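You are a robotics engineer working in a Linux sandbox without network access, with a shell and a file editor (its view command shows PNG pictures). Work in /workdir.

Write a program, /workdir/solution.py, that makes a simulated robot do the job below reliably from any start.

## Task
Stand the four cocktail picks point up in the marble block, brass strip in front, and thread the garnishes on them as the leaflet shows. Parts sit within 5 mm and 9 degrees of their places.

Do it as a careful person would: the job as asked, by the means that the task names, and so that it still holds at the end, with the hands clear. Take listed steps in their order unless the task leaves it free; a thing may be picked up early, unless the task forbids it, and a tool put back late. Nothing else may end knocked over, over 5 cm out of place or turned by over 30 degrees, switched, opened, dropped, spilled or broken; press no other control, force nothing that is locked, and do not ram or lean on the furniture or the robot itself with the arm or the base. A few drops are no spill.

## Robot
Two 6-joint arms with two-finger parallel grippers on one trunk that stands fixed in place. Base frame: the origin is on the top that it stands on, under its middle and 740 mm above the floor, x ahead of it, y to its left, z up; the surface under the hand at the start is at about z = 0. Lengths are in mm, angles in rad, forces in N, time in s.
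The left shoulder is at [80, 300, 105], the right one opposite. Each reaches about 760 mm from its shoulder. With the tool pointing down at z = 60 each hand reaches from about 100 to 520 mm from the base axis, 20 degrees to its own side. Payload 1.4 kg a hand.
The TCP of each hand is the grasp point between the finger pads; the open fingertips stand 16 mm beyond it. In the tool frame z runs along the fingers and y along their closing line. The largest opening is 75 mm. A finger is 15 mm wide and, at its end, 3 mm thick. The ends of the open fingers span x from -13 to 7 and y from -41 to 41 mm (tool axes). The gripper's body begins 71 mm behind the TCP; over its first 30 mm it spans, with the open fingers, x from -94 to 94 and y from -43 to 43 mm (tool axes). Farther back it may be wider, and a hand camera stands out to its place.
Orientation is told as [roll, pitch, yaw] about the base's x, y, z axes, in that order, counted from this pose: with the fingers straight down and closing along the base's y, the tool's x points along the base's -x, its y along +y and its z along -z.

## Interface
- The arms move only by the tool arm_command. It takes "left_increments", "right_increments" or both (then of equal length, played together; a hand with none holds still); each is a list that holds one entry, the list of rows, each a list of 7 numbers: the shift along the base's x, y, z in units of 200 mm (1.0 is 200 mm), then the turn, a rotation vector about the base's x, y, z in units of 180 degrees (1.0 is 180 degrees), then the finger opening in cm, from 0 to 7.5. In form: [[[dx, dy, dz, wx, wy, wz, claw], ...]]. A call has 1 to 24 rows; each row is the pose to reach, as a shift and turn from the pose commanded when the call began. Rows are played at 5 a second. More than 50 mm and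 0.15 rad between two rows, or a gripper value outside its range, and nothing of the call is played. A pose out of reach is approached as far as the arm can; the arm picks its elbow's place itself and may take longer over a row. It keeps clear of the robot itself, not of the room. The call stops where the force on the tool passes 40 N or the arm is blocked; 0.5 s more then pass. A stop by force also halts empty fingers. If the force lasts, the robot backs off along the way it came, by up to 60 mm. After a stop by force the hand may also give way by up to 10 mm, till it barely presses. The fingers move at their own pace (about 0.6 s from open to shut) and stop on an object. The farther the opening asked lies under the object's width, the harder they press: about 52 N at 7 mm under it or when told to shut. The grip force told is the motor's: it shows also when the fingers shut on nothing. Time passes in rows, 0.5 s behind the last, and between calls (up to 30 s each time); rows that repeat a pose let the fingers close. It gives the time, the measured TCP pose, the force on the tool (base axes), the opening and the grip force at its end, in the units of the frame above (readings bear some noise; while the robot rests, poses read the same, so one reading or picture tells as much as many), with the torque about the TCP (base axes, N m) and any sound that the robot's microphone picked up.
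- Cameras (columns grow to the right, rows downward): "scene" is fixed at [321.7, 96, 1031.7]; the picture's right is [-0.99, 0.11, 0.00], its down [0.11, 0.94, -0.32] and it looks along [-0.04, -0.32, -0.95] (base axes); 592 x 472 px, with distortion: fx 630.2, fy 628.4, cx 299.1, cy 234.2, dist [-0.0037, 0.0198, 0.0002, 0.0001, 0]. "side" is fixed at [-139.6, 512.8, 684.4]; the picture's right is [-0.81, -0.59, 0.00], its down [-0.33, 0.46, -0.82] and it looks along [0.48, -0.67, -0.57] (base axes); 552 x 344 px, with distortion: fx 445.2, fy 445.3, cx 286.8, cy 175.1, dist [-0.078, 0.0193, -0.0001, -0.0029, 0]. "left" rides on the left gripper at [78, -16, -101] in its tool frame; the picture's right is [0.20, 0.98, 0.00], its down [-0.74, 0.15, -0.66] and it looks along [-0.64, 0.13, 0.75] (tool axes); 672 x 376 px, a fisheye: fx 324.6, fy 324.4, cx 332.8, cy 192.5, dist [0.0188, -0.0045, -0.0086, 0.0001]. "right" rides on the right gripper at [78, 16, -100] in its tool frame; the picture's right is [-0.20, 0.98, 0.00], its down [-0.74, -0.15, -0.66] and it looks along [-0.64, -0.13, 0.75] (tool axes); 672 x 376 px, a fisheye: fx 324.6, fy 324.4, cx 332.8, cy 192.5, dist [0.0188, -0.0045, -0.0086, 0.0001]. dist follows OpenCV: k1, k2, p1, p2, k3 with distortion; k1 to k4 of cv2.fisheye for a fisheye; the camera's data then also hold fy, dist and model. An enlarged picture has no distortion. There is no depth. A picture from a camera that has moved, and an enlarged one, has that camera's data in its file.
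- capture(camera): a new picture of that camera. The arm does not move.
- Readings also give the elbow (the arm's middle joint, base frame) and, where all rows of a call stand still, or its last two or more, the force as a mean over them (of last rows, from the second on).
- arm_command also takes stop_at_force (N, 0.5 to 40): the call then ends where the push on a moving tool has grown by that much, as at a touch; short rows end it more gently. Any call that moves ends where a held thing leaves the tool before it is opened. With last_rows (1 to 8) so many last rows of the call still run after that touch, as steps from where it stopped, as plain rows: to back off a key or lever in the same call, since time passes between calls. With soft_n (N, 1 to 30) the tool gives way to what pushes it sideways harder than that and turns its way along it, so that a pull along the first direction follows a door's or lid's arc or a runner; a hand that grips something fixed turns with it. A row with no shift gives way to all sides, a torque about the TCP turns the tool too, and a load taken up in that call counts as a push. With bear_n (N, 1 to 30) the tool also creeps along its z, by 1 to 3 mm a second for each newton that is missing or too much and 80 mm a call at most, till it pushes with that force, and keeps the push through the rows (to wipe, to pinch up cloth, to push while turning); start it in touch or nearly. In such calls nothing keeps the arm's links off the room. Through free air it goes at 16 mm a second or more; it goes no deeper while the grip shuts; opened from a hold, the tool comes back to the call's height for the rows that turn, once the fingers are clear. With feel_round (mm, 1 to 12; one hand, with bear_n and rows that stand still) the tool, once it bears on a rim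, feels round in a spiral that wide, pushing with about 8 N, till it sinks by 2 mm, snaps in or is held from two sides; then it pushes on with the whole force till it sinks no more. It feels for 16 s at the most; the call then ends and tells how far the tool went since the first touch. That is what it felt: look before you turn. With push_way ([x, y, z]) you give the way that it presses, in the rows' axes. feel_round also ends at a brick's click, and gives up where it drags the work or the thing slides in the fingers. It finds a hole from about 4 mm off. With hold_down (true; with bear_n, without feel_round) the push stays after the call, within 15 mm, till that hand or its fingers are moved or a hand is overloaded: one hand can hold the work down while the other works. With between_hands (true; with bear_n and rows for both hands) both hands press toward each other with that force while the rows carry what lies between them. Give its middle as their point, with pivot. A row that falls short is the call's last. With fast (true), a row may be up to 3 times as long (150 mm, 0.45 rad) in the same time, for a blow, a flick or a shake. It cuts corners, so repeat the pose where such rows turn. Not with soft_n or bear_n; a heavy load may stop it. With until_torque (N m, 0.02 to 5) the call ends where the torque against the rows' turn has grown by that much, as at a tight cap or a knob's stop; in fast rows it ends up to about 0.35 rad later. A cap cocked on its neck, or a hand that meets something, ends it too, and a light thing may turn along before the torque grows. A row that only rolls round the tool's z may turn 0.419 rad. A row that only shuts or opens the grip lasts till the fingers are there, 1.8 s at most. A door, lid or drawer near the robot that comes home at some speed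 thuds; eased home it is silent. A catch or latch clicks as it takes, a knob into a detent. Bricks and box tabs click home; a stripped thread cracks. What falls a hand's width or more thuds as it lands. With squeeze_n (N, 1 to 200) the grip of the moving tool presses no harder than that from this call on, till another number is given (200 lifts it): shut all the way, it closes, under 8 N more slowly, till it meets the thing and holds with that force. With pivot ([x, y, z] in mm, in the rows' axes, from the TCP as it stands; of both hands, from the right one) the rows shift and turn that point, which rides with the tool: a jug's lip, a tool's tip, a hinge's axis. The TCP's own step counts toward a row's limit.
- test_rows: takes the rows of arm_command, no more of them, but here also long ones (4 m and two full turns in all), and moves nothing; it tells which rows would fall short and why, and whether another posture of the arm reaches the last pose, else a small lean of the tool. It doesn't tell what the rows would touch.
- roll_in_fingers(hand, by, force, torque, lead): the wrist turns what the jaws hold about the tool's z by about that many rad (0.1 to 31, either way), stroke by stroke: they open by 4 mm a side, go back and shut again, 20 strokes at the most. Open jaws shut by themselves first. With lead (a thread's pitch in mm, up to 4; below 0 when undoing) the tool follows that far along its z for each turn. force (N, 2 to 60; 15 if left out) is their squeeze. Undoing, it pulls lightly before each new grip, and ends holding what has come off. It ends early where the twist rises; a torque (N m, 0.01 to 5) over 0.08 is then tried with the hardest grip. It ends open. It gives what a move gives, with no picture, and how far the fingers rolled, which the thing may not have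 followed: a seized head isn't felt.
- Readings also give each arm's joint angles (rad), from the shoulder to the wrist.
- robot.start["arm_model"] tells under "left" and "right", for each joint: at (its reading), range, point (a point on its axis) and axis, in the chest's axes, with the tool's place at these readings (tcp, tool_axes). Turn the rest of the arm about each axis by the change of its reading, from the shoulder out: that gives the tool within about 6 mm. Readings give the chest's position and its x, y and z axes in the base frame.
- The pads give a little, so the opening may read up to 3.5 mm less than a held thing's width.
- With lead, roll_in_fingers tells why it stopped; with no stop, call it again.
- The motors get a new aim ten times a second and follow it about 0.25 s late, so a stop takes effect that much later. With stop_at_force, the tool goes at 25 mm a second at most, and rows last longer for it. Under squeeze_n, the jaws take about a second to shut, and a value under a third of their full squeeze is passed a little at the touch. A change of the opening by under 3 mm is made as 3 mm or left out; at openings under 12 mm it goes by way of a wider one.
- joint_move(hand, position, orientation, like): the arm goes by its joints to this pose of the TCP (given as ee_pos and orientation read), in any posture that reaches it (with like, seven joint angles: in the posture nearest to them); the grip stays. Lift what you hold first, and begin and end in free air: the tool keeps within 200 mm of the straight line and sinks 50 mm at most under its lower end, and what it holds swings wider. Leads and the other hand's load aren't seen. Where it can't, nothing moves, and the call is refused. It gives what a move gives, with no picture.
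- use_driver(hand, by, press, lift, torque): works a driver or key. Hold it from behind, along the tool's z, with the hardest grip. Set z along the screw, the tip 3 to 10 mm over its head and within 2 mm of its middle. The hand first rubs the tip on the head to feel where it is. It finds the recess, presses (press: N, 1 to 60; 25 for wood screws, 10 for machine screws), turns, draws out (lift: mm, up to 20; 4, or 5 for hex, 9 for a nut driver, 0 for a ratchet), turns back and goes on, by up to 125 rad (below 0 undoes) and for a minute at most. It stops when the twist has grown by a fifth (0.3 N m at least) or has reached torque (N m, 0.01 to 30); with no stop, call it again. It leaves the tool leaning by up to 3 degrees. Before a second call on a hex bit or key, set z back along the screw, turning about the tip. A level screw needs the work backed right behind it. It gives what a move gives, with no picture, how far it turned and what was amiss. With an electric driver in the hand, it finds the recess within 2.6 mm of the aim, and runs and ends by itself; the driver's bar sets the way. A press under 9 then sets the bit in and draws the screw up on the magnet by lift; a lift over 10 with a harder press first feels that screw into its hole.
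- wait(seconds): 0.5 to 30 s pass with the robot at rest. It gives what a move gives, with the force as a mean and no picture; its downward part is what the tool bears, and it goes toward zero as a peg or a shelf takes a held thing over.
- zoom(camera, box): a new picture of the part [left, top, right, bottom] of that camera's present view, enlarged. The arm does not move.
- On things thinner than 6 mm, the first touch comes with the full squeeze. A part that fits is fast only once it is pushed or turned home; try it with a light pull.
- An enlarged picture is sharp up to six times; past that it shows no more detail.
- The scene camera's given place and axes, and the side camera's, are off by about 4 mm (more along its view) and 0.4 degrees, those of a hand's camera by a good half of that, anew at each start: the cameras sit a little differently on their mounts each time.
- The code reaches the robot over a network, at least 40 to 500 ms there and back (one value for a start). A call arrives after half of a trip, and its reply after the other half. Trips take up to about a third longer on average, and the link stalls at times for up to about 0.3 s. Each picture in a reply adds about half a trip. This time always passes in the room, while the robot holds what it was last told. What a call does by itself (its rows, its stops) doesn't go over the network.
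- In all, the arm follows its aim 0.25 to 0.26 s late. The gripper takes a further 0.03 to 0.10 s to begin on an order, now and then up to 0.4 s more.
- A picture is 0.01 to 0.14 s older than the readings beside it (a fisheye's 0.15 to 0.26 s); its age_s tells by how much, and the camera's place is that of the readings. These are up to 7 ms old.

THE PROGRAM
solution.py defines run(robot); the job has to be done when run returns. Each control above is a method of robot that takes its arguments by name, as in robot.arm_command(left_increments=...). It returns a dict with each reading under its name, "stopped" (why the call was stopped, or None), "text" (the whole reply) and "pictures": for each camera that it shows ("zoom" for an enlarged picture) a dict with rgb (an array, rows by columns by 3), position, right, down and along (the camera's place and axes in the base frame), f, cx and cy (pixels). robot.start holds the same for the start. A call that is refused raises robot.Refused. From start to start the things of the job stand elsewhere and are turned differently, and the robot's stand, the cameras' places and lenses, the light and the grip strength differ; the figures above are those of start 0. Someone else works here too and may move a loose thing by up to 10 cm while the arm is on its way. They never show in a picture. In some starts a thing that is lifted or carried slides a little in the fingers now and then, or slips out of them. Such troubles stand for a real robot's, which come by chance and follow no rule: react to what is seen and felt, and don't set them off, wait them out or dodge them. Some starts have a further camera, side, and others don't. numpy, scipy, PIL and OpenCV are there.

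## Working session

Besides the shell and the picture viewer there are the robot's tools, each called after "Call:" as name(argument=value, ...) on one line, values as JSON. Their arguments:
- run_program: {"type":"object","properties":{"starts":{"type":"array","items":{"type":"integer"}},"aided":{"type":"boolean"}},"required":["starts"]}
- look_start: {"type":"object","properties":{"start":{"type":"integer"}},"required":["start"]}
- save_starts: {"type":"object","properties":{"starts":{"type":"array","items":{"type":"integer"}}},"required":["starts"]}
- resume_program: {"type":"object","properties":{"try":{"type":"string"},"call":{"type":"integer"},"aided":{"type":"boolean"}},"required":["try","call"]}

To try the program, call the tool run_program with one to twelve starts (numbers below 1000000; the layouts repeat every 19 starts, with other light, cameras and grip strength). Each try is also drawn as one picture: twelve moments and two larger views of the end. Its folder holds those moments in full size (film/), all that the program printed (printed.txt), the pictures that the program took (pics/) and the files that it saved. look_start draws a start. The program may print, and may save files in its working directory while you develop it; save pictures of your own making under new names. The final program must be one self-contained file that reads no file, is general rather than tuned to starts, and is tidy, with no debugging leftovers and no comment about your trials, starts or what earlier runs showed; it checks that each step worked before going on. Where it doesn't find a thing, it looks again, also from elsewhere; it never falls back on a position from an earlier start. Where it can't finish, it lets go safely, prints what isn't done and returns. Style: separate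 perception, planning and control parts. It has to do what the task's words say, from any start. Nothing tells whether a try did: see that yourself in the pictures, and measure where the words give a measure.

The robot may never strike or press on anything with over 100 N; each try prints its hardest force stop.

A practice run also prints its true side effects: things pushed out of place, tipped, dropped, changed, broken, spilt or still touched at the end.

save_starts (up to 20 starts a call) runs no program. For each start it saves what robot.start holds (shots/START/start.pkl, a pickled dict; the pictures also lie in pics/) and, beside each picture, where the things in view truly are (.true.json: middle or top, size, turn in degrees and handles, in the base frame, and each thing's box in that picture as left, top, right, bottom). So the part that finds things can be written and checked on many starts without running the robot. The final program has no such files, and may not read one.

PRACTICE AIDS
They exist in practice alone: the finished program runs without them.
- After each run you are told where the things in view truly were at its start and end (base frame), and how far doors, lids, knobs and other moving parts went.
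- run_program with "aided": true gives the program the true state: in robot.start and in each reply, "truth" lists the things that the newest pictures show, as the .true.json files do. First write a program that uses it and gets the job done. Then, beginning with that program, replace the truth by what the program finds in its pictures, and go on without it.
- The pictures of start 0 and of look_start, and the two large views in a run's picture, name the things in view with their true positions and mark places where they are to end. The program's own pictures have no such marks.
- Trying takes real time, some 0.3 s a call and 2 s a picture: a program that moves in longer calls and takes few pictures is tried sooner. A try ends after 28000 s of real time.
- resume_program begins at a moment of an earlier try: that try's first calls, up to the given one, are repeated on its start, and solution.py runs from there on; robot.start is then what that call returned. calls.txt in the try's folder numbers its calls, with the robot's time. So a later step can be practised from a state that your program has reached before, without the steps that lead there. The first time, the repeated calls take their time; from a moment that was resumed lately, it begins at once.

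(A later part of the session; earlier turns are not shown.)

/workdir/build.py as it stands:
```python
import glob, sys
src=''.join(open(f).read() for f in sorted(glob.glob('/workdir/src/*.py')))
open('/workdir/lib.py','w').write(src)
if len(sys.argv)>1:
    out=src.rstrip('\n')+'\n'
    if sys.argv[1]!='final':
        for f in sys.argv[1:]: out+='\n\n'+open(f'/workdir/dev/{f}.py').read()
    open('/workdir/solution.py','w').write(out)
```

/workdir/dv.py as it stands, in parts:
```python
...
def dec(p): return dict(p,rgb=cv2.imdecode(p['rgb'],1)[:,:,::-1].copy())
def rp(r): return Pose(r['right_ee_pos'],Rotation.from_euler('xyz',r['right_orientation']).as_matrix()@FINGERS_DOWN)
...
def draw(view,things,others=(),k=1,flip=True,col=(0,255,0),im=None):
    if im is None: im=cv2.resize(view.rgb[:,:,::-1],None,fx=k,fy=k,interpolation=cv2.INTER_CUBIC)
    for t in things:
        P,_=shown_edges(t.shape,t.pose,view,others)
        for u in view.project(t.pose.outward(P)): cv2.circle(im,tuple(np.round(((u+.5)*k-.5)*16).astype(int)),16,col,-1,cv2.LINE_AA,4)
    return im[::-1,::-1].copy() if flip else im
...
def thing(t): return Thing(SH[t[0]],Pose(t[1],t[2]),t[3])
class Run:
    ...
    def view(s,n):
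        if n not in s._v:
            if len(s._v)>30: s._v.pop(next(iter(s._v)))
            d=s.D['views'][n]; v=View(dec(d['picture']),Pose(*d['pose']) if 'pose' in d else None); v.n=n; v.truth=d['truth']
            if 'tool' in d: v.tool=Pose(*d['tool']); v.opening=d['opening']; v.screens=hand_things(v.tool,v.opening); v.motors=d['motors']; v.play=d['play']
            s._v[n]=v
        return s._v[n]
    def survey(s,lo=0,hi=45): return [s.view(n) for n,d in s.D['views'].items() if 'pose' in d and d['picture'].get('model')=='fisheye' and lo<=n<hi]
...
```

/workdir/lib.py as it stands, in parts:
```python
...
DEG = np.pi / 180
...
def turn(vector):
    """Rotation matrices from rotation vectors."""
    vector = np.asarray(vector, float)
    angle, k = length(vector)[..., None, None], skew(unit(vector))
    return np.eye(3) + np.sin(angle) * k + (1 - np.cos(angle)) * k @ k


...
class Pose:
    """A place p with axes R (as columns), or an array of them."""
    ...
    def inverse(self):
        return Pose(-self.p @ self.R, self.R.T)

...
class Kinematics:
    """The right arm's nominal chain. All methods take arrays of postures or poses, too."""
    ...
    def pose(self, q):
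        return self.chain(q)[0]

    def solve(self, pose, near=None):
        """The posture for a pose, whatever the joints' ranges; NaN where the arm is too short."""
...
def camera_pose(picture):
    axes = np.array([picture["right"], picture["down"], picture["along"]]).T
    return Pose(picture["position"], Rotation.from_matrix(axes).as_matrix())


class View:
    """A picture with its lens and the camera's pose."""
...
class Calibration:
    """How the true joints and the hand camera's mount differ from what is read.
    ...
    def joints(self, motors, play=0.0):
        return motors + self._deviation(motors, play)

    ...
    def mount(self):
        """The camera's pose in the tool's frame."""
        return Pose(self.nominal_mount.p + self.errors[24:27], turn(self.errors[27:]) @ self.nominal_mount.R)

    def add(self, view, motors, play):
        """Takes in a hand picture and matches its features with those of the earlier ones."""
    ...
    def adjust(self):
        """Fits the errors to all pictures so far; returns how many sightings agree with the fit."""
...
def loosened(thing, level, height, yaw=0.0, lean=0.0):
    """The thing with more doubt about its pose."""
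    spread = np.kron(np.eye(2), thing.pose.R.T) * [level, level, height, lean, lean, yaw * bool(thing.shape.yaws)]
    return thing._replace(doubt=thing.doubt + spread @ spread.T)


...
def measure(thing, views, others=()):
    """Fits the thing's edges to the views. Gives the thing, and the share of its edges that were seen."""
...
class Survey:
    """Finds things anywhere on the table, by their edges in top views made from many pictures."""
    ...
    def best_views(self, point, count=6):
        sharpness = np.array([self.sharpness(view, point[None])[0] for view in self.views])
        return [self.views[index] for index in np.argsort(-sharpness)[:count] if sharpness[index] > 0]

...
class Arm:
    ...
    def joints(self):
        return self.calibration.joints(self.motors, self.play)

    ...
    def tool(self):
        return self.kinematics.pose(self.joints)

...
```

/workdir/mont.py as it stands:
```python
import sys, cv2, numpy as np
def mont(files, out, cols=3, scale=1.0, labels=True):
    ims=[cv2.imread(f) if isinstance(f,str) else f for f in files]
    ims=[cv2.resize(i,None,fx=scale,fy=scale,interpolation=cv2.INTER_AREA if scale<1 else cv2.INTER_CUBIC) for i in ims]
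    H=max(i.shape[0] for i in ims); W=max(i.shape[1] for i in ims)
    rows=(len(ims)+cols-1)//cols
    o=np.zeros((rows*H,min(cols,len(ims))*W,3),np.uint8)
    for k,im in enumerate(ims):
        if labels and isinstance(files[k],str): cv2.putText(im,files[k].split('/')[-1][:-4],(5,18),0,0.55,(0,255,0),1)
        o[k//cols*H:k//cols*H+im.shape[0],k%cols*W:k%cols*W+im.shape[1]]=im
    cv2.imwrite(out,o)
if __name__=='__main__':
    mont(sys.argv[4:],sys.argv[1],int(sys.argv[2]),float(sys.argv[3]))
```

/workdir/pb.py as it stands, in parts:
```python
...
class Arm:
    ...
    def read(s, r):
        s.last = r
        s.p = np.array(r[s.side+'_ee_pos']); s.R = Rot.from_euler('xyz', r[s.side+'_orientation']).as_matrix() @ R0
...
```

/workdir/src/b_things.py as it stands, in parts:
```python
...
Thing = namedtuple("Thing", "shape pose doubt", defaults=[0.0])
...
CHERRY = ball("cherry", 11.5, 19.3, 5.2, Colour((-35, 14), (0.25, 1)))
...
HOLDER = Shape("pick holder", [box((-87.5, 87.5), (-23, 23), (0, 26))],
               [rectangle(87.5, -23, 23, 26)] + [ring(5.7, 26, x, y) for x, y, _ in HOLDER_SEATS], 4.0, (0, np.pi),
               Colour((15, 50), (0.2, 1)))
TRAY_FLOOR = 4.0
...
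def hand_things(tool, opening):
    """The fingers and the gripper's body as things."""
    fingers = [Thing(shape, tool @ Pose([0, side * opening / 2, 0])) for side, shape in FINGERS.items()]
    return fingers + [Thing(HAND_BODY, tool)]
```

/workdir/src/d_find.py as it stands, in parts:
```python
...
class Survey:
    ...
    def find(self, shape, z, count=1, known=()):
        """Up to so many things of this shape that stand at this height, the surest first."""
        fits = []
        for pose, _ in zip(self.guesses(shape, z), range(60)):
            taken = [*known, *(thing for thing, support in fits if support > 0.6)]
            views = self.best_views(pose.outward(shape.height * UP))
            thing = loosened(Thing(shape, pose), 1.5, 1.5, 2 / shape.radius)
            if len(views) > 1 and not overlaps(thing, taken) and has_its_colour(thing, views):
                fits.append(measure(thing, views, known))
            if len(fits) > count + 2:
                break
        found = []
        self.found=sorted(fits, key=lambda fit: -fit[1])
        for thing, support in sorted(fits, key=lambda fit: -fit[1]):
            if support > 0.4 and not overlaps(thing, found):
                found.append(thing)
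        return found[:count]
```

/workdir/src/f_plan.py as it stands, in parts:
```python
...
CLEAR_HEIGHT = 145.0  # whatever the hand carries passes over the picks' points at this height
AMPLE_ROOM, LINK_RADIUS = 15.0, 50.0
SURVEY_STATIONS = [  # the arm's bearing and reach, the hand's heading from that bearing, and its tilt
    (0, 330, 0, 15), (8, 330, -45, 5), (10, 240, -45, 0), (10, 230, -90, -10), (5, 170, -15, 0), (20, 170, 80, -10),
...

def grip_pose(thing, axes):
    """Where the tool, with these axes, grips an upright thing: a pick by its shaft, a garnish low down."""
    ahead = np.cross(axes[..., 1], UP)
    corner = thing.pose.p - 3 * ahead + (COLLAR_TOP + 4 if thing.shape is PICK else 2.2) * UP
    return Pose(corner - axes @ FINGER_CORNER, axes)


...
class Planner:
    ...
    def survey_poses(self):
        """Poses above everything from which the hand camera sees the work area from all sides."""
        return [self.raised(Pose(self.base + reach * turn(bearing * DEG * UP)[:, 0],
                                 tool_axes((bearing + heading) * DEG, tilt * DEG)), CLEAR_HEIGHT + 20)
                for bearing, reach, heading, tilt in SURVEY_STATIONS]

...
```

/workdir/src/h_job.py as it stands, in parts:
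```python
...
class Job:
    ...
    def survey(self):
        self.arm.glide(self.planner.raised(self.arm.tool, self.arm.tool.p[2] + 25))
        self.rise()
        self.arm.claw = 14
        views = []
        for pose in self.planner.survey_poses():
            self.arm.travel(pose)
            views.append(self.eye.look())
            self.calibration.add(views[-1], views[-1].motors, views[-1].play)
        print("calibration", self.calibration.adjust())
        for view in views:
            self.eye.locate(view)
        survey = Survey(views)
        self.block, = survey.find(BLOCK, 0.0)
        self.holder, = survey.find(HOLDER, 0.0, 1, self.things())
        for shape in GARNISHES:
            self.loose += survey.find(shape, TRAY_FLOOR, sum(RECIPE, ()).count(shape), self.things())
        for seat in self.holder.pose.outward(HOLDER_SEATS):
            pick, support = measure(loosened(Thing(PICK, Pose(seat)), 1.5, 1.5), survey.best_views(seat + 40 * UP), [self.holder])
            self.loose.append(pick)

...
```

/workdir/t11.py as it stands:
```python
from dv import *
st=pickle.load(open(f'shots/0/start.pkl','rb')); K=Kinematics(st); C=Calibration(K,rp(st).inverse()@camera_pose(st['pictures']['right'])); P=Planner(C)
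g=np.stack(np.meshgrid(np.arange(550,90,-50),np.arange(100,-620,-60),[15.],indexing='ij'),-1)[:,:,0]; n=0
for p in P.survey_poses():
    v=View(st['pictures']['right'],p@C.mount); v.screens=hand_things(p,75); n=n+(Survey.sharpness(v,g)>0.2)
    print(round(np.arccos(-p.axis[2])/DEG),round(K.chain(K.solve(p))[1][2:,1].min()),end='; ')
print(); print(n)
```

```bash
cd /workdir && cat >> dv.py <<'E'
def old(run):
    L=pickle.load(open(f'/workdir/runs/{run}/log.pkl','rb')); st=L[0][2]; K=Kinematics(st); mount=rp(st).inverse()@camera_pose(st['pictures']['right'])
    S=[]; play=np.zeros(6); qp=None
    for l in L:
        r=l[2]
        if 'right_ee_pos' in r:
            q0=np.array(r['right_joint angles'])[K.JOINTS]; q=K.solve(rp(r),q0)
            if qp is not None: play=np.clip(play+(q-qp)/Calibration.PLAY,-1,1)
            qp=q
        if 'right' in r['pictures']:
            p=dec(r['pictures']['right']); v=View(p); v.motors=K.solve(camera_pose(p)@mount.inverse(),q); v.play=play; v.opening=75; S.append(v)
    return S
def relocate(V,C):
    for v in V: v.tool=C.kinematics.pose(C.joints(v.motors,v.play)); v.pose=v.tool@C.mount; v.screens=hand_things(v.tool,v.opening)
E
cat > t16.py <<'E'
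from dv import *
r=Run('008_start0'); A=r.survey(); B=old('007_start0')[21:]
for tag,V in (('new',A),('old',B),('new+6',A+B[:6]),('new+10',A+B[10:20]),('all',A+B)):
    C=Calibration(r.K,r.C.nominal_mount)
    for v in V: C.add(v,v.motors,v.play)
    imp=C._improve; keep={}
    def f(*a): m=imp(*a); keep.update(j=a[2],shot=a[3],m=m); return m
    C._improve=f
    n=C.adjust(); print(tag,n,'jit',keep['j'].std(0)*1e3,'mount',C.mount.p,C.errors[27:]*1e3); print('  ',*(C.errors[:18].reshape(3,6)*1e3).round(1))
    for nm,W in (('A',A),('B',B[20:])):
        relocate(W,C); sv=Survey(W)
        print('  ',nm,*[measure(loosened(Thing(CHERRY,Pose(p)),2,6),sv.best_views(np.array(p),8))[0].pose.p.round(1) for p in ([277,-179,6],[336,-92,6])])
E
python3 t16.py
```

```text
new 3920 jit [0.67 0.14 0.26 0.53 0.5  0.21] mount [  79.42   15.53 -103.99] [0.05 1.91 0.8 ]
   [ -0.   -1.  -20.6  49.8  13.6 105.3] [ 0.6 -1.1 -1.9  1.1 -5.  -0.6] [ 0.   5.3  9.2 29.5  6.8 -0. ]
   A [ 276.6 -179.5   10.9] [336.1 -92.6  10.2]
   B [ 277.9 -178.6   10.7] [337.3 -91.5  10.7]
old 9385 jit [0.57 0.2  0.26 0.41 0.57 0.25] mount [  79.97   15.53 -103.47] [0.12 0.63 0.83]
   [  0.    3.7   4.6  29.6  12.9 104.4] [ 2.7  2.7 -1.4 -4.3 -8.4  0.5] [ 0.   3.8  3.5 20.3 12.  -0. ]
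   A [ 276.6 -179.1    4.5] [336.  -92.    3.4]
   B [ 276.4 -178.9    4.4] [336.  -91.9   3.3]
new+6 5779 jit [0.63 0.21 0.26 0.58 0.51 0.28] mount [  79.78   15.58 -103.78] [0.2  1.86 0.8 ]
   [ -0.   -5.7   9.2  28.1  13.  104.7] [ 0.5 -1.8  0.9  1.3 -5.1 -0.2] [ 0.  13.2 -4.7 38.   7.7 -0.1]
   A [ 277.1 -179.     4.6] [336.8 -91.9   3.7]
   B [ 277.1 -178.7    4.6] [336.8 -91.8   3.9]
new+10 7033 jit [0.77 0.2  0.29 0.62 0.75 0.35] mount [  79.73   15.56 -104.05] [0.14 1.38 0.8 ]
   [ -0.   -6.3  10.9  30.5  13.2 104.6] [ 0.7 -3.2  0.2 -2.1 -6.9 -0. ] [ 0.  14.4 -8.4 25.   9.2 -0.2]
   A [ 276.7 -179.3    5.3] [336.3 -92.3   4.2]
   B [ 276.7 -179.     5.2] [336.4 -92.1   4.3]
all 13794 jit [0.7  0.22 0.28 0.58 0.63 0.31] mount [  79.68   15.56 -103.92] [0.06 1.31 0.8 ]
   [ -0.   -4.2  11.6  29.2  12.9 104.5] [ 1.  -2.2 -1.3 -2.7 -7.3  0.2] [ 0.  11.6 -6.  25.   9.7 -0.2]
   A [ 276.5 -179.2    5. ] [336.2 -92.2   3.8]
   B [ 276.6 -179.     4.9] [336.2 -92.1   3.9]
```

```bash
cd /workdir && python3 - <<'E'
s=open('src/f_plan.py').read()
a=s.index('SURVEY_STATIONS = ['); b=s.index('def grip_pose')
s=s[:a]+'''SURVEY_STATIONS = [  # the arm's bearing, reach and height, the hand's heading from that bearing, and its tilt
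    (0, 330, 165, 0, 15), (8, 330, 175, -45, 5), (12, 250, 240, -45, 0), (15, 240, 165, -90, -10),
    (5, 170, 190, -15, 0), (22, 210, 240, 80, -10), (15, 300, 165, 85, 10), (25, 330, 165, 40, 20),
    (25, 250, 280, -10, 0), (25, 300, 165, -90, 20), (30, 190, 165, -85, 10), (35, 160, 165, -10, 0),
    (45, 240, 200, 40, -10), (62, 260, 215, -25, 0), (60, 190, 165, -65, 0), (54, 300, 240, -80, 0),
    (40, 340, 165, -35, 20), (20, 330, 165, 0, 32)]


'''+s[b:]
s=s.replace('tilt * DEG)), CLEAR_HEIGHT + 20)','tilt * DEG)), height)').replace('for bearing, reach, heading, tilt in','for bearing, reach, height, heading, tilt in')
open('src/f_plan.py','w').write(s)
s=open('src/d_find.py').read()
s=s.replace('loosened(Thing(shape, pose), 1.5, 1.5, 2 / shape.radius)','loosened(Thing(shape, pose), 2.0, 2.5, 2 / shape.radius)')
open('src/d_find.py','w').write(s)
s=open('src/h_job.py').read()
s=s.replace('survey.find(HOLDER, 0.0,','survey.find(HOLDER, self.block.pose.p[2],').replace('survey.find(shape, TRAY_FLOOR,','survey.find(shape, self.holder.pose.p[2] + TRAY_FLOOR,')
open('src/h_job.py','w').write(s)
E
python3 build.py log; python3 t11.py; python3 t10.py [0] | head -1
```

```text
15 -300; 7 -293; 18 -301; 10 -309; 10 -302; 24 -355; 10 -284; 20 -280; 28 -311; 20 -279; 10 -328; 2 -328; 10 -297; 12 -288; 2 -333; 16 -289; 20 -262; 32 -304; 
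[[ 0  0  0  0  0  0  1  0  0  0  0  0]
 [ 0  0  0  0  3  4  4  2  0  0  0  0]
 [ 0  0  0  0  5  7  4  2  1  0  0  0]
 [ 0  1  1  4  5  6  5  3  2  1  0  0]
 [ 1  1  2  4  5  8  5  3  2  1  0  0]
 [ 0  1  1  4  7  9  7  5  4  0  1  0]
 [ 0  0  4  4  6 10  7  6  5  1  0  0]
 [ 0  2  2  5  6  8  6  4  3  1  0  0]
 [ 0  2  3  3  5  6  5  3  1  1  0  0]
 [ 0  0  2  1  2  4  4  2  0  0  0  0]]
[0.3, 0.07, 0.06, 0.05, 0.06, 0.05, 0.06, 0.31, 0.07, 0.05, 0.05, 0.05, 0.05, 0.05, 0.06, 0.06, 0.33, 0.67] [15, 15, 15, 15, 15, 15, 15, 15, 15, 15, 15, 15, 15, 15, 15, 15, 15, 15]
```

Call:
run_program(starts=[0,13], aided=true)

```text
start 0: the program ran to its end; ended at 253 s after 137 calls; force stops 0; side effects: none; picture: runs/010_start0/film.png
truly, at the start (base frame, mm): marble pick block middle [470.0, -148.0, 17.0], turned -91.0 degrees; steel cocktail pick middle [200.0, -327.0, 64.0], turned -113.0 degrees; red cherry middle [286.0, -181.0, 14.0], turned -88.0 degrees; orange wheel middle [344.0, -227.0, 8.0], turned -88.0 degrees; red cherry middle [282.0, -71.0, 14.0], turned -88.0 degrees; steel cocktail pick middle [241.0, -345.0, 64.0], turned -113.0 degrees; candied ginger middle [279.0, -238.0, 11.0], turned -88.0 degrees; lime wheel middle [226.0, -128.0, 8.0], turned -88.0 degrees; red cherry middle [229.0, -240.0, 14.0], turned -88.0 degrees; steel cocktail pick middle [283.0, -363.0, 64.0], turned -113.0 degrees; green olive middle [222.0, -16.0, 16.0], turned -88.0 degrees; pearl onion middle [289.0, -126.0, 13.0], turned -88.0 degrees; green olive middle [347.0, -154.0, 16.0], turned -88.0 degrees; steel cocktail pick middle [324.0, -380.0, 64.0], turned -113.0 degrees; pineapple cube middle [272.0, -14.0, 13.0], turned -88.0 degrees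; orange wheel middle [337.0, -21.0, 8.0], turned -88.0 degrees
truly, at the end (base frame, mm): marble pick block middle [470.0, -148.0, 17.0], turned -91.0 degrees; steel cocktail pick middle [200.0, -327.0, 64.0], turned -113.0 degrees; red cherry middle [286.0, -181.0, 14.0], turned -88.0 degrees; orange wheel middle [344.0, -227.0, 8.0], turned -88.0 degrees; red cherry middle [282.0, -71.0, 14.0], turned -88.0 degrees; steel cocktail pick middle [477.0, -180.0, 68.0], turned -58.0 degrees; candied ginger middle [279.0, -238.0, 11.0], turned -88.0 degrees; lime wheel middle [226.0, -128.0, 8.0], turned -88.0 degrees; red cherry middle [229.0, -240.0, 14.0], turned -88.0 degrees; steel cocktail pick middle [478.0, -118.0, 68.0], turned -61.0 degrees; green olive middle [222.0, -16.0, 16.0], turned -88.0 degrees; pearl onion middle [289.0, -126.0, 13.0], turned -88.0 degrees; green olive middle [347.0, -154.0, 16.0], turned -88.0 degrees; steel cocktail pick middle [479.0, -55.0, 68.0], turned 29.0 degrees; pineapple cube middle [272.0, -14.0, 13.0], turned -88.0 degrees; orange wheel middle [337.0, -21.0, 8.0], turned -88.0 degrees
calibration 5213
~~~~~~~~~~~~^^^^^^^^^^^^^^^^^^^^^^^^^^^^^^^^^^^^^^^^^^^^^^^^^^^^^^^^^^^^^^^^^^^^^
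  File "solution.py", line 1188, in g
    c = CALLS[0]; r = f(self, *a, **k); last = [l for l in LOG if l[0] == 'arm_command'][-1][2]
                      ~^^^^^^^^^^^^^^^
  File "solution.py", line 969, in travel
    raise Setback("the arm was stopped on its way")
<run_path>.Setback: the arm was stopped on its way

calls 137 real 268 cpu 28 setbacks ['137 SETBACK the arm was stopped on its way']

start 13: the program ran to its end; ended at 130 s after 73 calls; force stops 0; side effects: none; picture: runs/010_start13/film.png
truly, at the start (base frame, mm): marble pick block middle [384.0, -96.0, 17.0], turned -92.0 degrees; steel cocktail pick middle [272.0, -316.0, 64.0], turned -102.0 degrees; red cherry middle [201.0, -127.0, 14.0], turned -95.0 degrees; orange wheel middle [253.0, -179.0, 8.0], turned -95.0 degrees; red cherry middle [210.0, -17.0, 14.0], turned -95.0 degrees; steel cocktail pick middle [316.0, -325.0, 64.0], turned -102.0 degrees; candied ginger middle [188.0, -183.0, 11.0], turned -95.0 degrees; lime wheel middle [148.0, -67.0, 8.0], turned -95.0 degrees; red cherry middle [138.0, -178.0, 14.0], turned -95.0 degrees; steel cocktail pick middle [360.0, -335.0, 64.0], turned -102.0 degrees; green olive middle [158.0, 45.0, 16.0], turned -95.0 degrees; pearl onion middle [211.0, -72.0, 13.0], turned -95.0 degrees; green olive middle [265.0, -107.0, 16.0], turned -95.0 degrees; steel cocktail pick middle [404.0, -344.0, 64.0], turned -102.0 degrees; pineapple cube middle [207.0, 40.0, 13.0], turned -95.0 degrees; orange wheel middle [271.0, 26.0, 8.0], turned -95.0 degrees
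truly, at the end (base frame, mm): marble pick block middle [384.0, -96.0, 17.0], turned -92.0 degrees; steel cocktail pick middle [272.0, -316.0, 64.0], turned -102.0 degrees; red cherry middle [201.0, -127.0, 14.0], turned -95.0 degrees; orange wheel middle [253.0, -179.0, 8.0], turned -95.0 degrees; red cherry middle [210.0, -17.0, 14.0], turned -95.0 degrees; steel cocktail pick middle [316.0, -325.0, 64.0], turned -102.0 degrees; candied ginger middle [188.0, -183.0, 11.0], turned -95.0 degrees; lime wheel middle [148.0, -67.0, 8.0], turned -95.0 degrees; red cherry middle [138.0, -178.0, 14.0], turned -95.0 degrees; steel cocktail pick middle [360.0, -335.0, 64.0], turned -102.0 degrees; green olive middle [158.0, 45.0, 16.0], turned -95.0 degrees; pearl onion middle [211.0, -72.0, 13.0], turned -95.0 degrees; green olive middle [265.0, -107.0, 16.0], turned -95.0 degrees; steel cocktail pick middle [459.0, 16.0, 9.0], turned -177.0 degrees; pineapple cube middle [207.0, 40.0, 13.0], turned -95.0 degrees; orange wheel middle [271.0, 26.0, 8.0], turned -95.0 degrees
calibration 5739
~~~~~^^^^^^^^^^^^^
  File "solution.py", line 1134, in move
    self.put(seat, setting)
    ~~~~~~~~^^^^^^^^^^^^^^^
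  File "solution.py", line 1125, in put
    placed = self.remeasure(Thing(shape, self.goal(seat)), 1.5, 1.5, self.things())
  File "solution.py", line 1053, in remeasure
    raise Setback(f"the {thing.shape.name} is not where it was")
<run_path>.Setback: the pick is not where it was

calls 73 real 135 cpu 24 setbacks ['73 SETBACK the pick is not where it was']
```

```bash
cd /workdir && sed -n '/PLAN/,$p' runs/010_start13/notes.txt | grep -v '^ ' | cut -c1-170; echo; sed -n '/PLAN/,$p' runs/010_start0/notes.txt | grep -v '^ ' | cut -c1-250 | sed -n '1,28p;76,200p'
```

```text
39 == PLAN pick [ 406.4 -345.4    3.4] tilt 23 [-22, 37]
40  travel 1 None [ 403.6 -344.2   96.4] err [-0.9  0.4 -2.7] F [3.2, -0.4, 2.0] op 22.1
41   fit remeasure pick 0.80 [ 407.1 -345.4    3.4] d [0.7 0.2 0. ] lean [0.  0.3]
42  glide 1 True [ 404.4 -344.3   55.4] err [-0.4 -0.3 -1.2] F [-0.2, 0.2, 0.9] op 22.1
43   fit remeasure pick 0.84 [ 407.2 -345.2    3.3] d [ 0.   0.2 -0.1] lean [0.1 0.4]
44  glide 1 True [ 404.5 -344.1   51.3] err [-0.4 -0.5 -2.6] F [2.6, -0.5, 1.8] op 22.1
49  settle 5 True [ 404.5 -344.1   51.3] err [-0.1 -0.6 -0.5] F [-0.4, 0.6, -0.9] op 22.1
50  fingers (0,) {'squeeze_n': 30} -> 2.3 29.5
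51   fit check_hand pick 0.69 [ 407.2 -346.     3.2] d [ 0.1  0.1 -0.1] lean [-0.   0.6]
52  glide 1 True [ 407.2 -346.    38.2] err [-3.3 -0.8 -2.6] F [-2.1, -1.0, -3.0] op 2.3
53   fit check_hand pick 0.67 [ 404.1 -345.5   35.5] d [ 0.1  0.2 -0.2] lean [0.5 0.5]
54  glide 1 True [ 404.1 -345.5  160. ] err [-1.6 -0.1 -3.7] F [-3.4, 0.8, -4.0] op 2.3
55  travel 1 None [398.2  -4.8  48.1] err [-2.3 -0.4 -1.9] F [3.4, 1.8, 0.3] op 2.3
56   fit check_hand pick 0.76 [396.8  -6.2  46. ] d [ 0.2  0.1 -0.2] lean [ 0.6 -0.4]
56   fit check_seat marble block 0.93 [386.9 -97.2  -1. ] d [-0.4  0.7  0.9] lean [-0. -0.]
57  glide 1 True [397.6  -4.5  38.1] err [-3.6 -0.2 -3. ] F [3.3, 2.6, 0.8] op 2.3
65  settle 8 False [397.6  -4.5  37.1] err [0.7 0.3 1.3] F [0.7, 1.3, -0.3] op 2.3
66   fit check_hand pick 0.77 [398.2  -3.7  38.3] d [-0.  -0.  -0.2] lean [-0.1 -0.1]
66   fit check_seat marble block 0.93 [386.8 -97.1  -1. ] d [-0.1  0.2 -0. ] lean [-0. -0.]
67  settle 1 True [397.5  -4.4  36. ] err [-0.5 -0.1  0.6] F [2.2, 2.2, -0.2] op 2.3
68  glide 1 True [397.5  -4.4  21. ] err [-1.4 -0.4 10.5] F [1.7, 2.8, 5.2] op 2.3
69   fit check_hand pick 0.72 [397.   -5.2  31.2] d [ 0.2 -0.  -0.1] lean [-0.4 -0.1]
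69   fit check_seat marble block 0.97 [386.7 -97.2  -1.1] d [-0.1 -0.1 -0.1] lean [-0. -0.]
70  glide 1 True [397.5  -4.5   4.9] err [11.3  0.1 24.3] F [-0.8, 0.5, 8.5] op 2.3
71   fit check_hand pick 0.66 [406.5   1.1  28.3] d [-1.1 -1.1 -0.8] lean [-5.   0.5]
72  fingers (20,) {} -> 20.1 0.0
73   fit remeasure pick 0.09 [399.1  -5.7   4.9] d [ 0.5 -1.9  1. ] lean [-0.  -0.1]
73 SETBACK the pick is not where it was
73 Traceback (most recent call last):
<run_path>.Setback: the pick is not where it was


39 == PLAN pick [ 314.9 -378.7    5.4] tilt 29 [-112, 30]
40  glide 1 True [ 362.7 -186.2  147.6] err [-0.8 -0.7  2.2] F [-0.3, 0.0, -1.4] op 13.7
42  travel 2 None [ 316.  -376.    98.4] err [-0.2 -0.5 -1.3] F [2.0, 1.0, 2.3] op 21.5
43   fit remeasure pick 0.71 [ 314.6 -379.1    5.5] d [ 0.4 -0.1  0. ] lean [0.  0.3]
44  glide 1 True [ 315.7 -376.3   57.5] err [-0.1  0.  -0.7] F [0.1, 0.3, 1.8] op 21.5
45   fit remeasure pick 0.80 [ 314.3 -379.1    5.4] d [ 0.1 -0.3 -0.1] lean [0.1 0.5]
46  glide 1 True [ 315.4 -376.3   53.4] err [ 0.2 -0.6 -0.2] F [0.1, 0.2, 2.2] op 21.5
46  settle 0 True [ 315.4 -376.3   53.4] err [ 0.2 -0.6 -0.2] F [0.1, 0.2, 2.2] op 21.5
47  fingers (0,) {'squeeze_n': 30} -> 2.2 31.1
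48   fit check_hand pick 0.69 [ 313.6 -379.3    5.3] d [ 0.3  0.1 -0.1] lean [0.3 0.6]
49  glide 1 True [ 313.6 -379.3   40.3] err [ 0.2 -0.3 -0.9] F [3.0, 0.8, -0.6] op 2.2
50   fit check_hand pick 0.56 [ 313.3 -379.8   39.5] d [ 0.4  0.1 -0.1] lean [0.  0.4]
51  glide 1 True [ 336.5 -386.6  164.3] err [ 0.3 -0.9 -0.5] F [0.1, -1.3, -1.5] op 2.2
53  travel 2 None [471.9 -54.7  47.8] err [-2.1  0.6 -4.2] F [5.1, 1.6, -0.1] op 2.2
54   fit check_hand pick 0.69 [470.5 -55.   43.4] d [ 0.5  0.  -0.3] lean [0.7 0.1]
54   fit check_seat marble block 0.89 [ 461.  -147.9   -1.2] d [-0.9  0.1  0.9] lean [-0. -0.]
55  glide 1 True [471.1 -55.1  37.8] err [-2.5  0.5 -5.5] F [1.6, 1.9, -0.6] op 2.2
63  settle 8 False [471.1 -55.1  36.8] err [0.5 0.1 1.2] F [1.3, 0.4, 1.5] op 2.2
64   fit check_hand pick 0.69 [472.  -54.5  38.2] d [ 0.2  0.  -0.2] lean [-0.2 -0. ]
64   fit check_seat marble block 0.89 [ 460.3 -147.5   -1.6] d [-0.4  0.7 -0.3] lean [-0. -0.]
72  settle 8 False [470.3 -54.7  35.5] err [1.4 0.1 1.3] F [1.3, 0.3, 1.6] op 2.2
73  glide 1 True [470.3 -54.7  20.5] err [1.3 0.6 0.2] F [-2.3, -1.8, 0.2] op 2.2
74   fit check_hand pick 0.66 [471.5 -53.2  21.4] d [0.  0.1 0. ] lean [-0.5  0.1]
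74   fit check_seat marble block 0.78 [ 460.1 -147.1   -1.9] d [ 0.   0.4 -0.3] lean [-0. -0.]
75  glide 1 True [470.  -54.3   4.2] err [1.6 0.2 1.5] F [0.5, 1.0, 3.8] op 2.2
76   fit check_hand pick 0.63 [471.5 -53.1   6.1] d [-0.2  0.   0.2] lean [-0.6  0. ]
77  fingers (20,) {} -> 20.4 0.1
78   fit remeasure pick 0.78 [472.1 -53.7   6.6] d [ 2.1 -0.5  3.4] lean [-0.  -0.3]
127  settle 3 True [ 468.4 -178.3   37. ] err [0.  0.3 0.3] F [2.4, 1.3, 0.2] op 2.2
128   fit check_hand pick 0.77 [ 468.6 -178.2   37.6] d [ 0.1  0.  -0.1] lean [ 0.1 -0.1]
128   fit check_seat marble block 0.85 [ 460.9 -147.2   -1.1] d [-0.2 -0.  -0.1] lean [-0.1 -0. ]
128  settle 0 True [ 468.2 -178.4   35.9] err [0.4 0.1 1.6] F [2.4, 1.3, 0.2] op 2.2
129  glide 1 True [ 468.2 -178.4   20.9] err [1.3 0.1 2.5] F [3.8, 1.1, 0.6] op 2.2
130   fit check_hand pick 0.72 [ 470.  -178.    23.7] d [ 0.1  0.  -0. ] lean [-0.4 -0.2]
130   fit check_seat marble block 0.83 [ 460.6 -147.1   -0.5] d [-0.2  0.2  0.5] lean [-0.1  0. ]
131  glide 1 True [ 468.  -178.3    5.5] err [ 1.5 -1.   2.7] F [-0.1, -1.1, 0.7] op 2.2
132   fit check_hand pick 0.62 [ 470.  -178.5    8.5] d [-0.1  0.1  0.1] lean [-0.6 -0.2]
133  fingers (20,) {} -> 20.4 0.2
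134   fit remeasure pick 0.79 [ 469.9 -178.7    6.8] d [ 1.7 -0.9  2.3] lean [-0. -0.]
135  glide 1 True [ 465.  -180.2  127.6] err [ 1.1 -0.1  2.7] F [-3.3, -1.4, -2.0] op 20.4
135 == PLAN pick [ 191.5 -325.3    6.9] tilt 29 [-7, 7]
136  glide 1 True [ 466.1 -180.   147.6] err [ 1.1  0.  -0.1] F [-3.5, -1.8, -2.7] op 20.4
137 TEXT right hand out of reach, approached as far as the arm can: row 16 (row 16: the arm would meet the robot's body; short by 19.0 mm and 0.0 rad)
137 SETBACK the arm was stopped on its way
137 Traceback (most recent call last):
<run_path>.Setback: the arm was stopped on its way
```

```bash
cd /workdir && cat > t14.py <<'E'
from dv import *
for name in sys.argv[1:]:
    r=Run(name); calls=[l for l in r.log if l[0]!='measure']; A=[];B=[];C=[]
    for n,d in r.D['views'].items():
        if 'motors' not in d: continue
        rep=calls[n-1][2]; j=np.array(rep['right_joint angles'])[r.K.JOINTS]
        A.append(j); B.append(r.K.solve(rp(rep),j)); C.append(d['motors'])
    A,B,C=[np.array(x)*1e3 for x in (A,B,C)]
    ab,ac,bc=(A-B).var(0),(A-C).var(0),(B-C).var(0)
    print('joint',np.sqrt(np.abs(ab+ac-bc)/2),'ee',np.sqrt(np.abs(ab+bc-ac)/2),'cam',np.sqrt(np.abs(ac+bc-ab)/2)); print((A-B).mean(0),(A-C).mean(0))
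E
python3 t14.py 010_start13 010_start0
cat > fits.py <<'E'
from dv import *
# usage: fits.py run cols scale view...
r=Run(sys.argv[1]); ims=[]
for n in map(int,sys.argv[4:]):
    v=r.view(n); im=None
    for k,o in r.fits:
        if k['views']==[n]: im=draw(v,[thing(o['after'])],[thing(x) for x in k['others']],flip=False,im=im)
    if im is None: im=draw(v,[],flip=False)
    if 'tool' in r.D['views'][n]: im=im[::-1,::-1].copy()
    cv2.putText(im,str(n),(5,25),0,0.8,(0,255,0),2); ims.append(im)
mont(ims,'v/a.png',int(sys.argv[2]),float(sys.argv[3]))
E
python3 fits.py 010_start13 3 0.75 43 51 56 66 69 71
```

```text
joint [0.55 0.82 0.89 0.7  0.57 0.55] ee [0.77 0.35 0.94 0.78 0.57 0.46] cam [1.21 1.   1.09 0.99 1.32 1.2 ]
[ 0.45  0.34  0.03 -0.57  0.04  0.41] [-0.03  0.14  0.51 -0.52 -0.28  0.88]
joint [0.8  0.57 0.38 0.43 0.59 0.54] ee [0.58 0.83 1.45 0.96 0.65 0.61] cam [0.81 0.85 1.28 1.34 0.4  1.02]
[ 0.25  0.62 -1.17  0.99  0.08 -0.05] [ 0.57 -1.23  1.16 -0.13  0.07  1.6 ]
```

View /workdir/v/a.png

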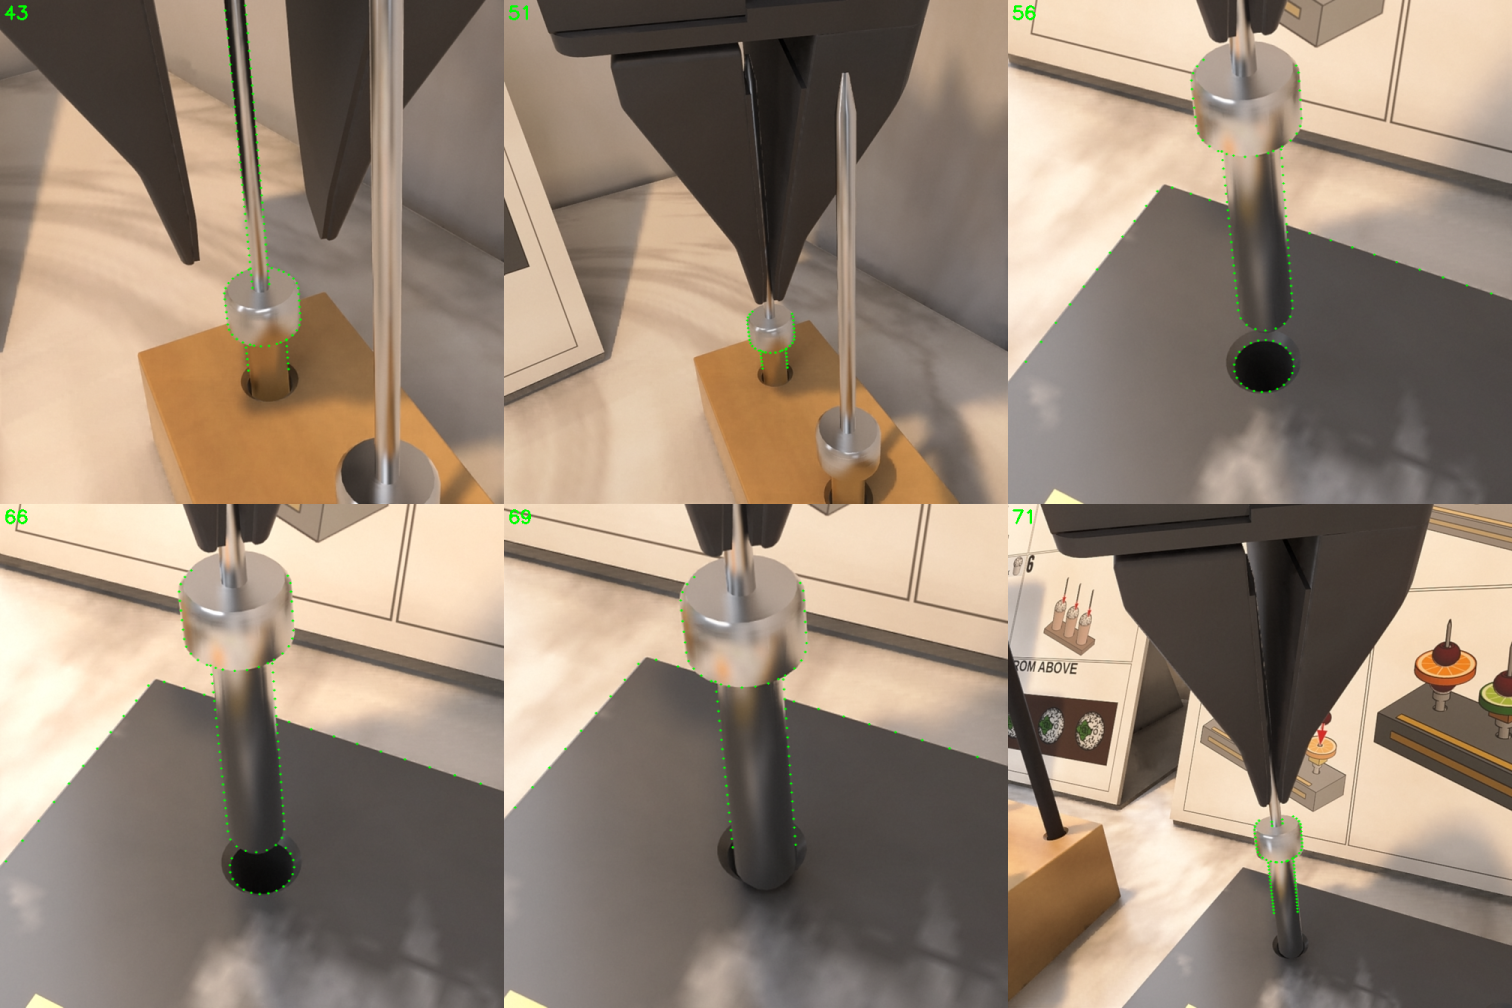

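```bash
cd /workdir && cat >> dv.py <<'E'
def moves(r):
    K=r.K; aim=rp(r.start); rd=lambda rep:(np.array(rep['right_joint angles'])[K.JOINTS]+K.solve(rp(rep),np.array(rep['right_joint angles'])[K.JOINTS]))/2
    q=rd(r.start); qa=q; out=[]; n=-1
    for nm,k,rep in r.log:
        n+=nm!='measure'
        if nm!='arm_command': continue
        rows=np.array(k['right_increments'][0]); P=Pose(aim.p+rows[:,:3]*200,turn(rows[:,3:6]*np.pi)@aim.R); q1=rd(rep)
        A=K.solve(P,q1); out.append(dict(n=n,a0=qa,q0=q,A=A,a1=A[-1],q1=q1,F=rep['right_force'])); aim=Pose(P.p[-1],P.R[-1]); q,qa=q1,A[-1]
        if rep['stopped'] or 'out of reach' in rep['text']: aim=rp(rep); qa=q; out.pop()
    return out
E
cat > t17.py <<'E'
from dv import *
np.set_printoptions(precision=1,linewidth=200,formatter={'float':lambda x:f'{x:5.1f}'})
for name in sys.argv[1:]:
    r=Run(name); M=moves(r); print(name)
    for j in range(6):
        s=''
        for lo,hi in ((-9,-0.05),(-0.05,-0.008),(0.008,0.05),(0.05,9)):
            L=[(m['a1']-m['q1'])[j]*1e3 for m in M if lo<(m['q1']-m['q0'])[j]<hi and (len(m['A'])<5 or np.sign((m['a1']-m['A'][-5])[j])==np.sign(lo) and abs((m['a1']-m['A'][-5])[j])>0.02)]
            s+=f' | n{len(L):2d} {np.median(L):5.1f} ~{np.std(L):4.1f}' if L else ' | -'
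        print(j,s)
    for m in M:
        if 55<=m['n']<=(68 if name.endswith('13') else 73): print(m['n'],'lead',(m['a1']-m['q0'])[:5]*1e3,'moved',(m['q1']-m['q0'])[:5]*1e3)
E
python3 t17.py 010_start13 010_start0
```

```text
010_start13
0  | n 5  -7.2 ~ 2.9 | n 2  -4.1 ~ 0.5 | - | n 4   5.8 ~ 1.7
1  | n 8 -10.7 ~ 5.8 | n 2 -12.4 ~ 2.2 | n 1   5.1 ~ 0.0 | n 7   7.5 ~ 4.0
2  | n 9 -10.7 ~ 5.9 | n 1  -1.4 ~ 0.0 | n 4  14.8 ~14.6 | n 9   9.5 ~ 4.6
3  | n 7  -8.4 ~ 1.7 | n 4  -8.7 ~10.5 | - | n 5   5.4 ~ 3.9
4  | n 6  -5.3 ~ 2.3 | n 1  -4.4 ~ 0.0 | n 2   2.3 ~ 2.6 | n 4   8.6 ~ 1.6
5  | n 9  -4.8 ~ 2.9 | n 2  -1.9 ~ 2.7 | - | n 8   4.8 ~ 2.0
55 lead [832.2 299.0  38.3 -378.0 -97.2] moved [831.4 309.5  36.3 -371.2 -93.8]
57 lead [  8.3 -18.3  53.5 -54.3  11.1] moved [  3.7  -4.7  50.4 -43.0   6.0]
58 lead [  6.3 -15.0   1.2 -18.5   8.1] moved [  5.2   0.3  -0.6  -5.4   8.4]
59 lead [ -2.6 -17.0   0.7 -15.7  -4.2] moved [ -1.8  -1.1   0.1  -3.5  -2.0]
60 lead [ -3.6 -17.5  -0.6 -12.2  -5.4] moved [ -1.4   0.2  -0.5   0.3  -0.2]
61 lead [ -5.1 -19.6  -0.6 -13.0  -8.3] moved [ -2.1   1.4  -1.2   0.8  -0.8]
62 lead [ -6.2 -23.6   2.2 -15.4 -10.2] moved [ -3.0  -5.7   1.3  -9.3  -5.3]
63 lead [ -4.7 -16.2   0.4   6.1  -4.2] moved [ -0.8  -0.6  -0.8   6.3  -0.6]
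64 lead [ -4.1 -13.8   1.9   0.6  -2.0] moved [ -0.2   0.0  -0.2   0.2  -0.1]
65 lead [ -3.9 -12.0   3.3   0.9  -0.2] moved [ -0.1  -0.0   0.3  -0.2   0.1]
67 lead [ -3.0 -14.0  12.7  -6.6   2.0] moved [ -1.2   0.1   5.1  -1.6   0.5]
68 lead [ -0.6 -14.4  71.0 -71.2   4.3] moved [  1.4 -16.6  47.5 -40.8   1.3]
010_start0
0  | n 6  -4.1 ~ 2.6 | n 2  -4.4 ~ 0.6 | n 1   1.2 ~ 0.0 | n 5   4.7 ~ 1.1
1  | n10  -9.4 ~ 4.1 | n 4 -14.5 ~ 2.5 | n 9   7.8 ~ 4.8 | n11   8.8 ~ 3.5
2  | n20  -8.7 ~ 5.3 | n 3  -5.2 ~ 2.9 | n 7   7.8 ~ 6.1 | n21   7.8 ~ 3.8
3  | n17  -6.6 ~ 4.1 | n 8  -6.7 ~ 3.9 | n 3   1.7 ~ 2.8 | n16   5.0 ~ 4.3
4  | n 7  -7.7 ~ 2.0 | n 1  -8.1 ~ 0.0 | n 1   4.4 ~ 0.0 | n 7   7.3 ~ 1.7
5  | n10  -7.2 ~ 2.2 | n 1   0.2 ~ 0.0 | n 2   3.8 ~ 2.3 | n 9   3.8 ~ 2.4
55 lead [  1.7 -21.7  50.0 -48.2  -6.3] moved [  0.1  -6.7  50.8 -45.1   0.0]
56 lead [  0.1 -18.5  -6.6  -3.1  -8.0] moved [ -0.4  -0.1  -4.3   5.4  -1.7]
57 lead [ -1.1 -21.8  -3.5 -13.1  -6.8] moved [ -1.6  -1.4  -0.9  -4.6  -3.6]
58 lead [ -1.3 -23.3  -2.3  -9.7  -1.2] moved [  0.2  -0.2  -2.1   0.2   2.0]
59 lead [ -3.2 -25.5   1.8 -11.4  -2.1] moved [ -2.1  -0.3  -0.7  -0.9  -0.6]
60 lead [ -3.1 -27.1   4.0 -10.7   0.2] moved [  0.1  -3.6   0.2  -1.7   1.4]
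61 lead [ -5.1 -22.2   5.1  -7.9  -0.7] moved [ -0.9  -0.7  -1.3  -0.5  -0.3]
62 lead [ -6.2 -20.6   9.6  -7.1   0.3] moved [ -0.7  -4.7   7.1  -3.9   0.5]
63 lead [ -7.5   4.9  -2.2   3.9   0.8] moved [ -3.4   1.3   1.5  -0.8  -0.9]
65 lead [ -2.3   1.9   6.5  -2.7   3.9] moved [ -0.2   1.0  11.4  -5.2   0.7]
66 lead [  2.4   0.0  -6.8   3.6   5.6] moved [  3.2  -1.5   2.2  -1.7   0.6]
67 lead [  1.9   2.7 -14.6   9.0   6.9] moved [  1.4   0.1  -0.6   0.5  -0.0]
68 lead [  3.2   3.7 -18.6  11.5   9.0] moved [  0.5   0.1  -1.1   0.0   0.3]
69 lead [  5.6   4.5 -21.8  14.4  10.4] moved [  1.7   1.0  -3.6   3.0   2.4]
70 lead [  5.5   3.1 -18.4  11.2   8.2] moved [ -0.1  -0.2  -2.6   2.3  -0.6]
71 lead [  7.3   3.3 -14.3  -2.4   9.5] moved [  5.0   0.1  -4.0  -0.4   7.3]
72 lead [ -2.1   2.9   6.1  -3.8  -4.9] moved [ -0.9  -0.6   2.9  -3.2  -1.3]
73 lead [ -4.7  11.6  66.2 -63.0 -10.0] moved [ -3.5   2.4  61.7 -66.0  -2.1]
```

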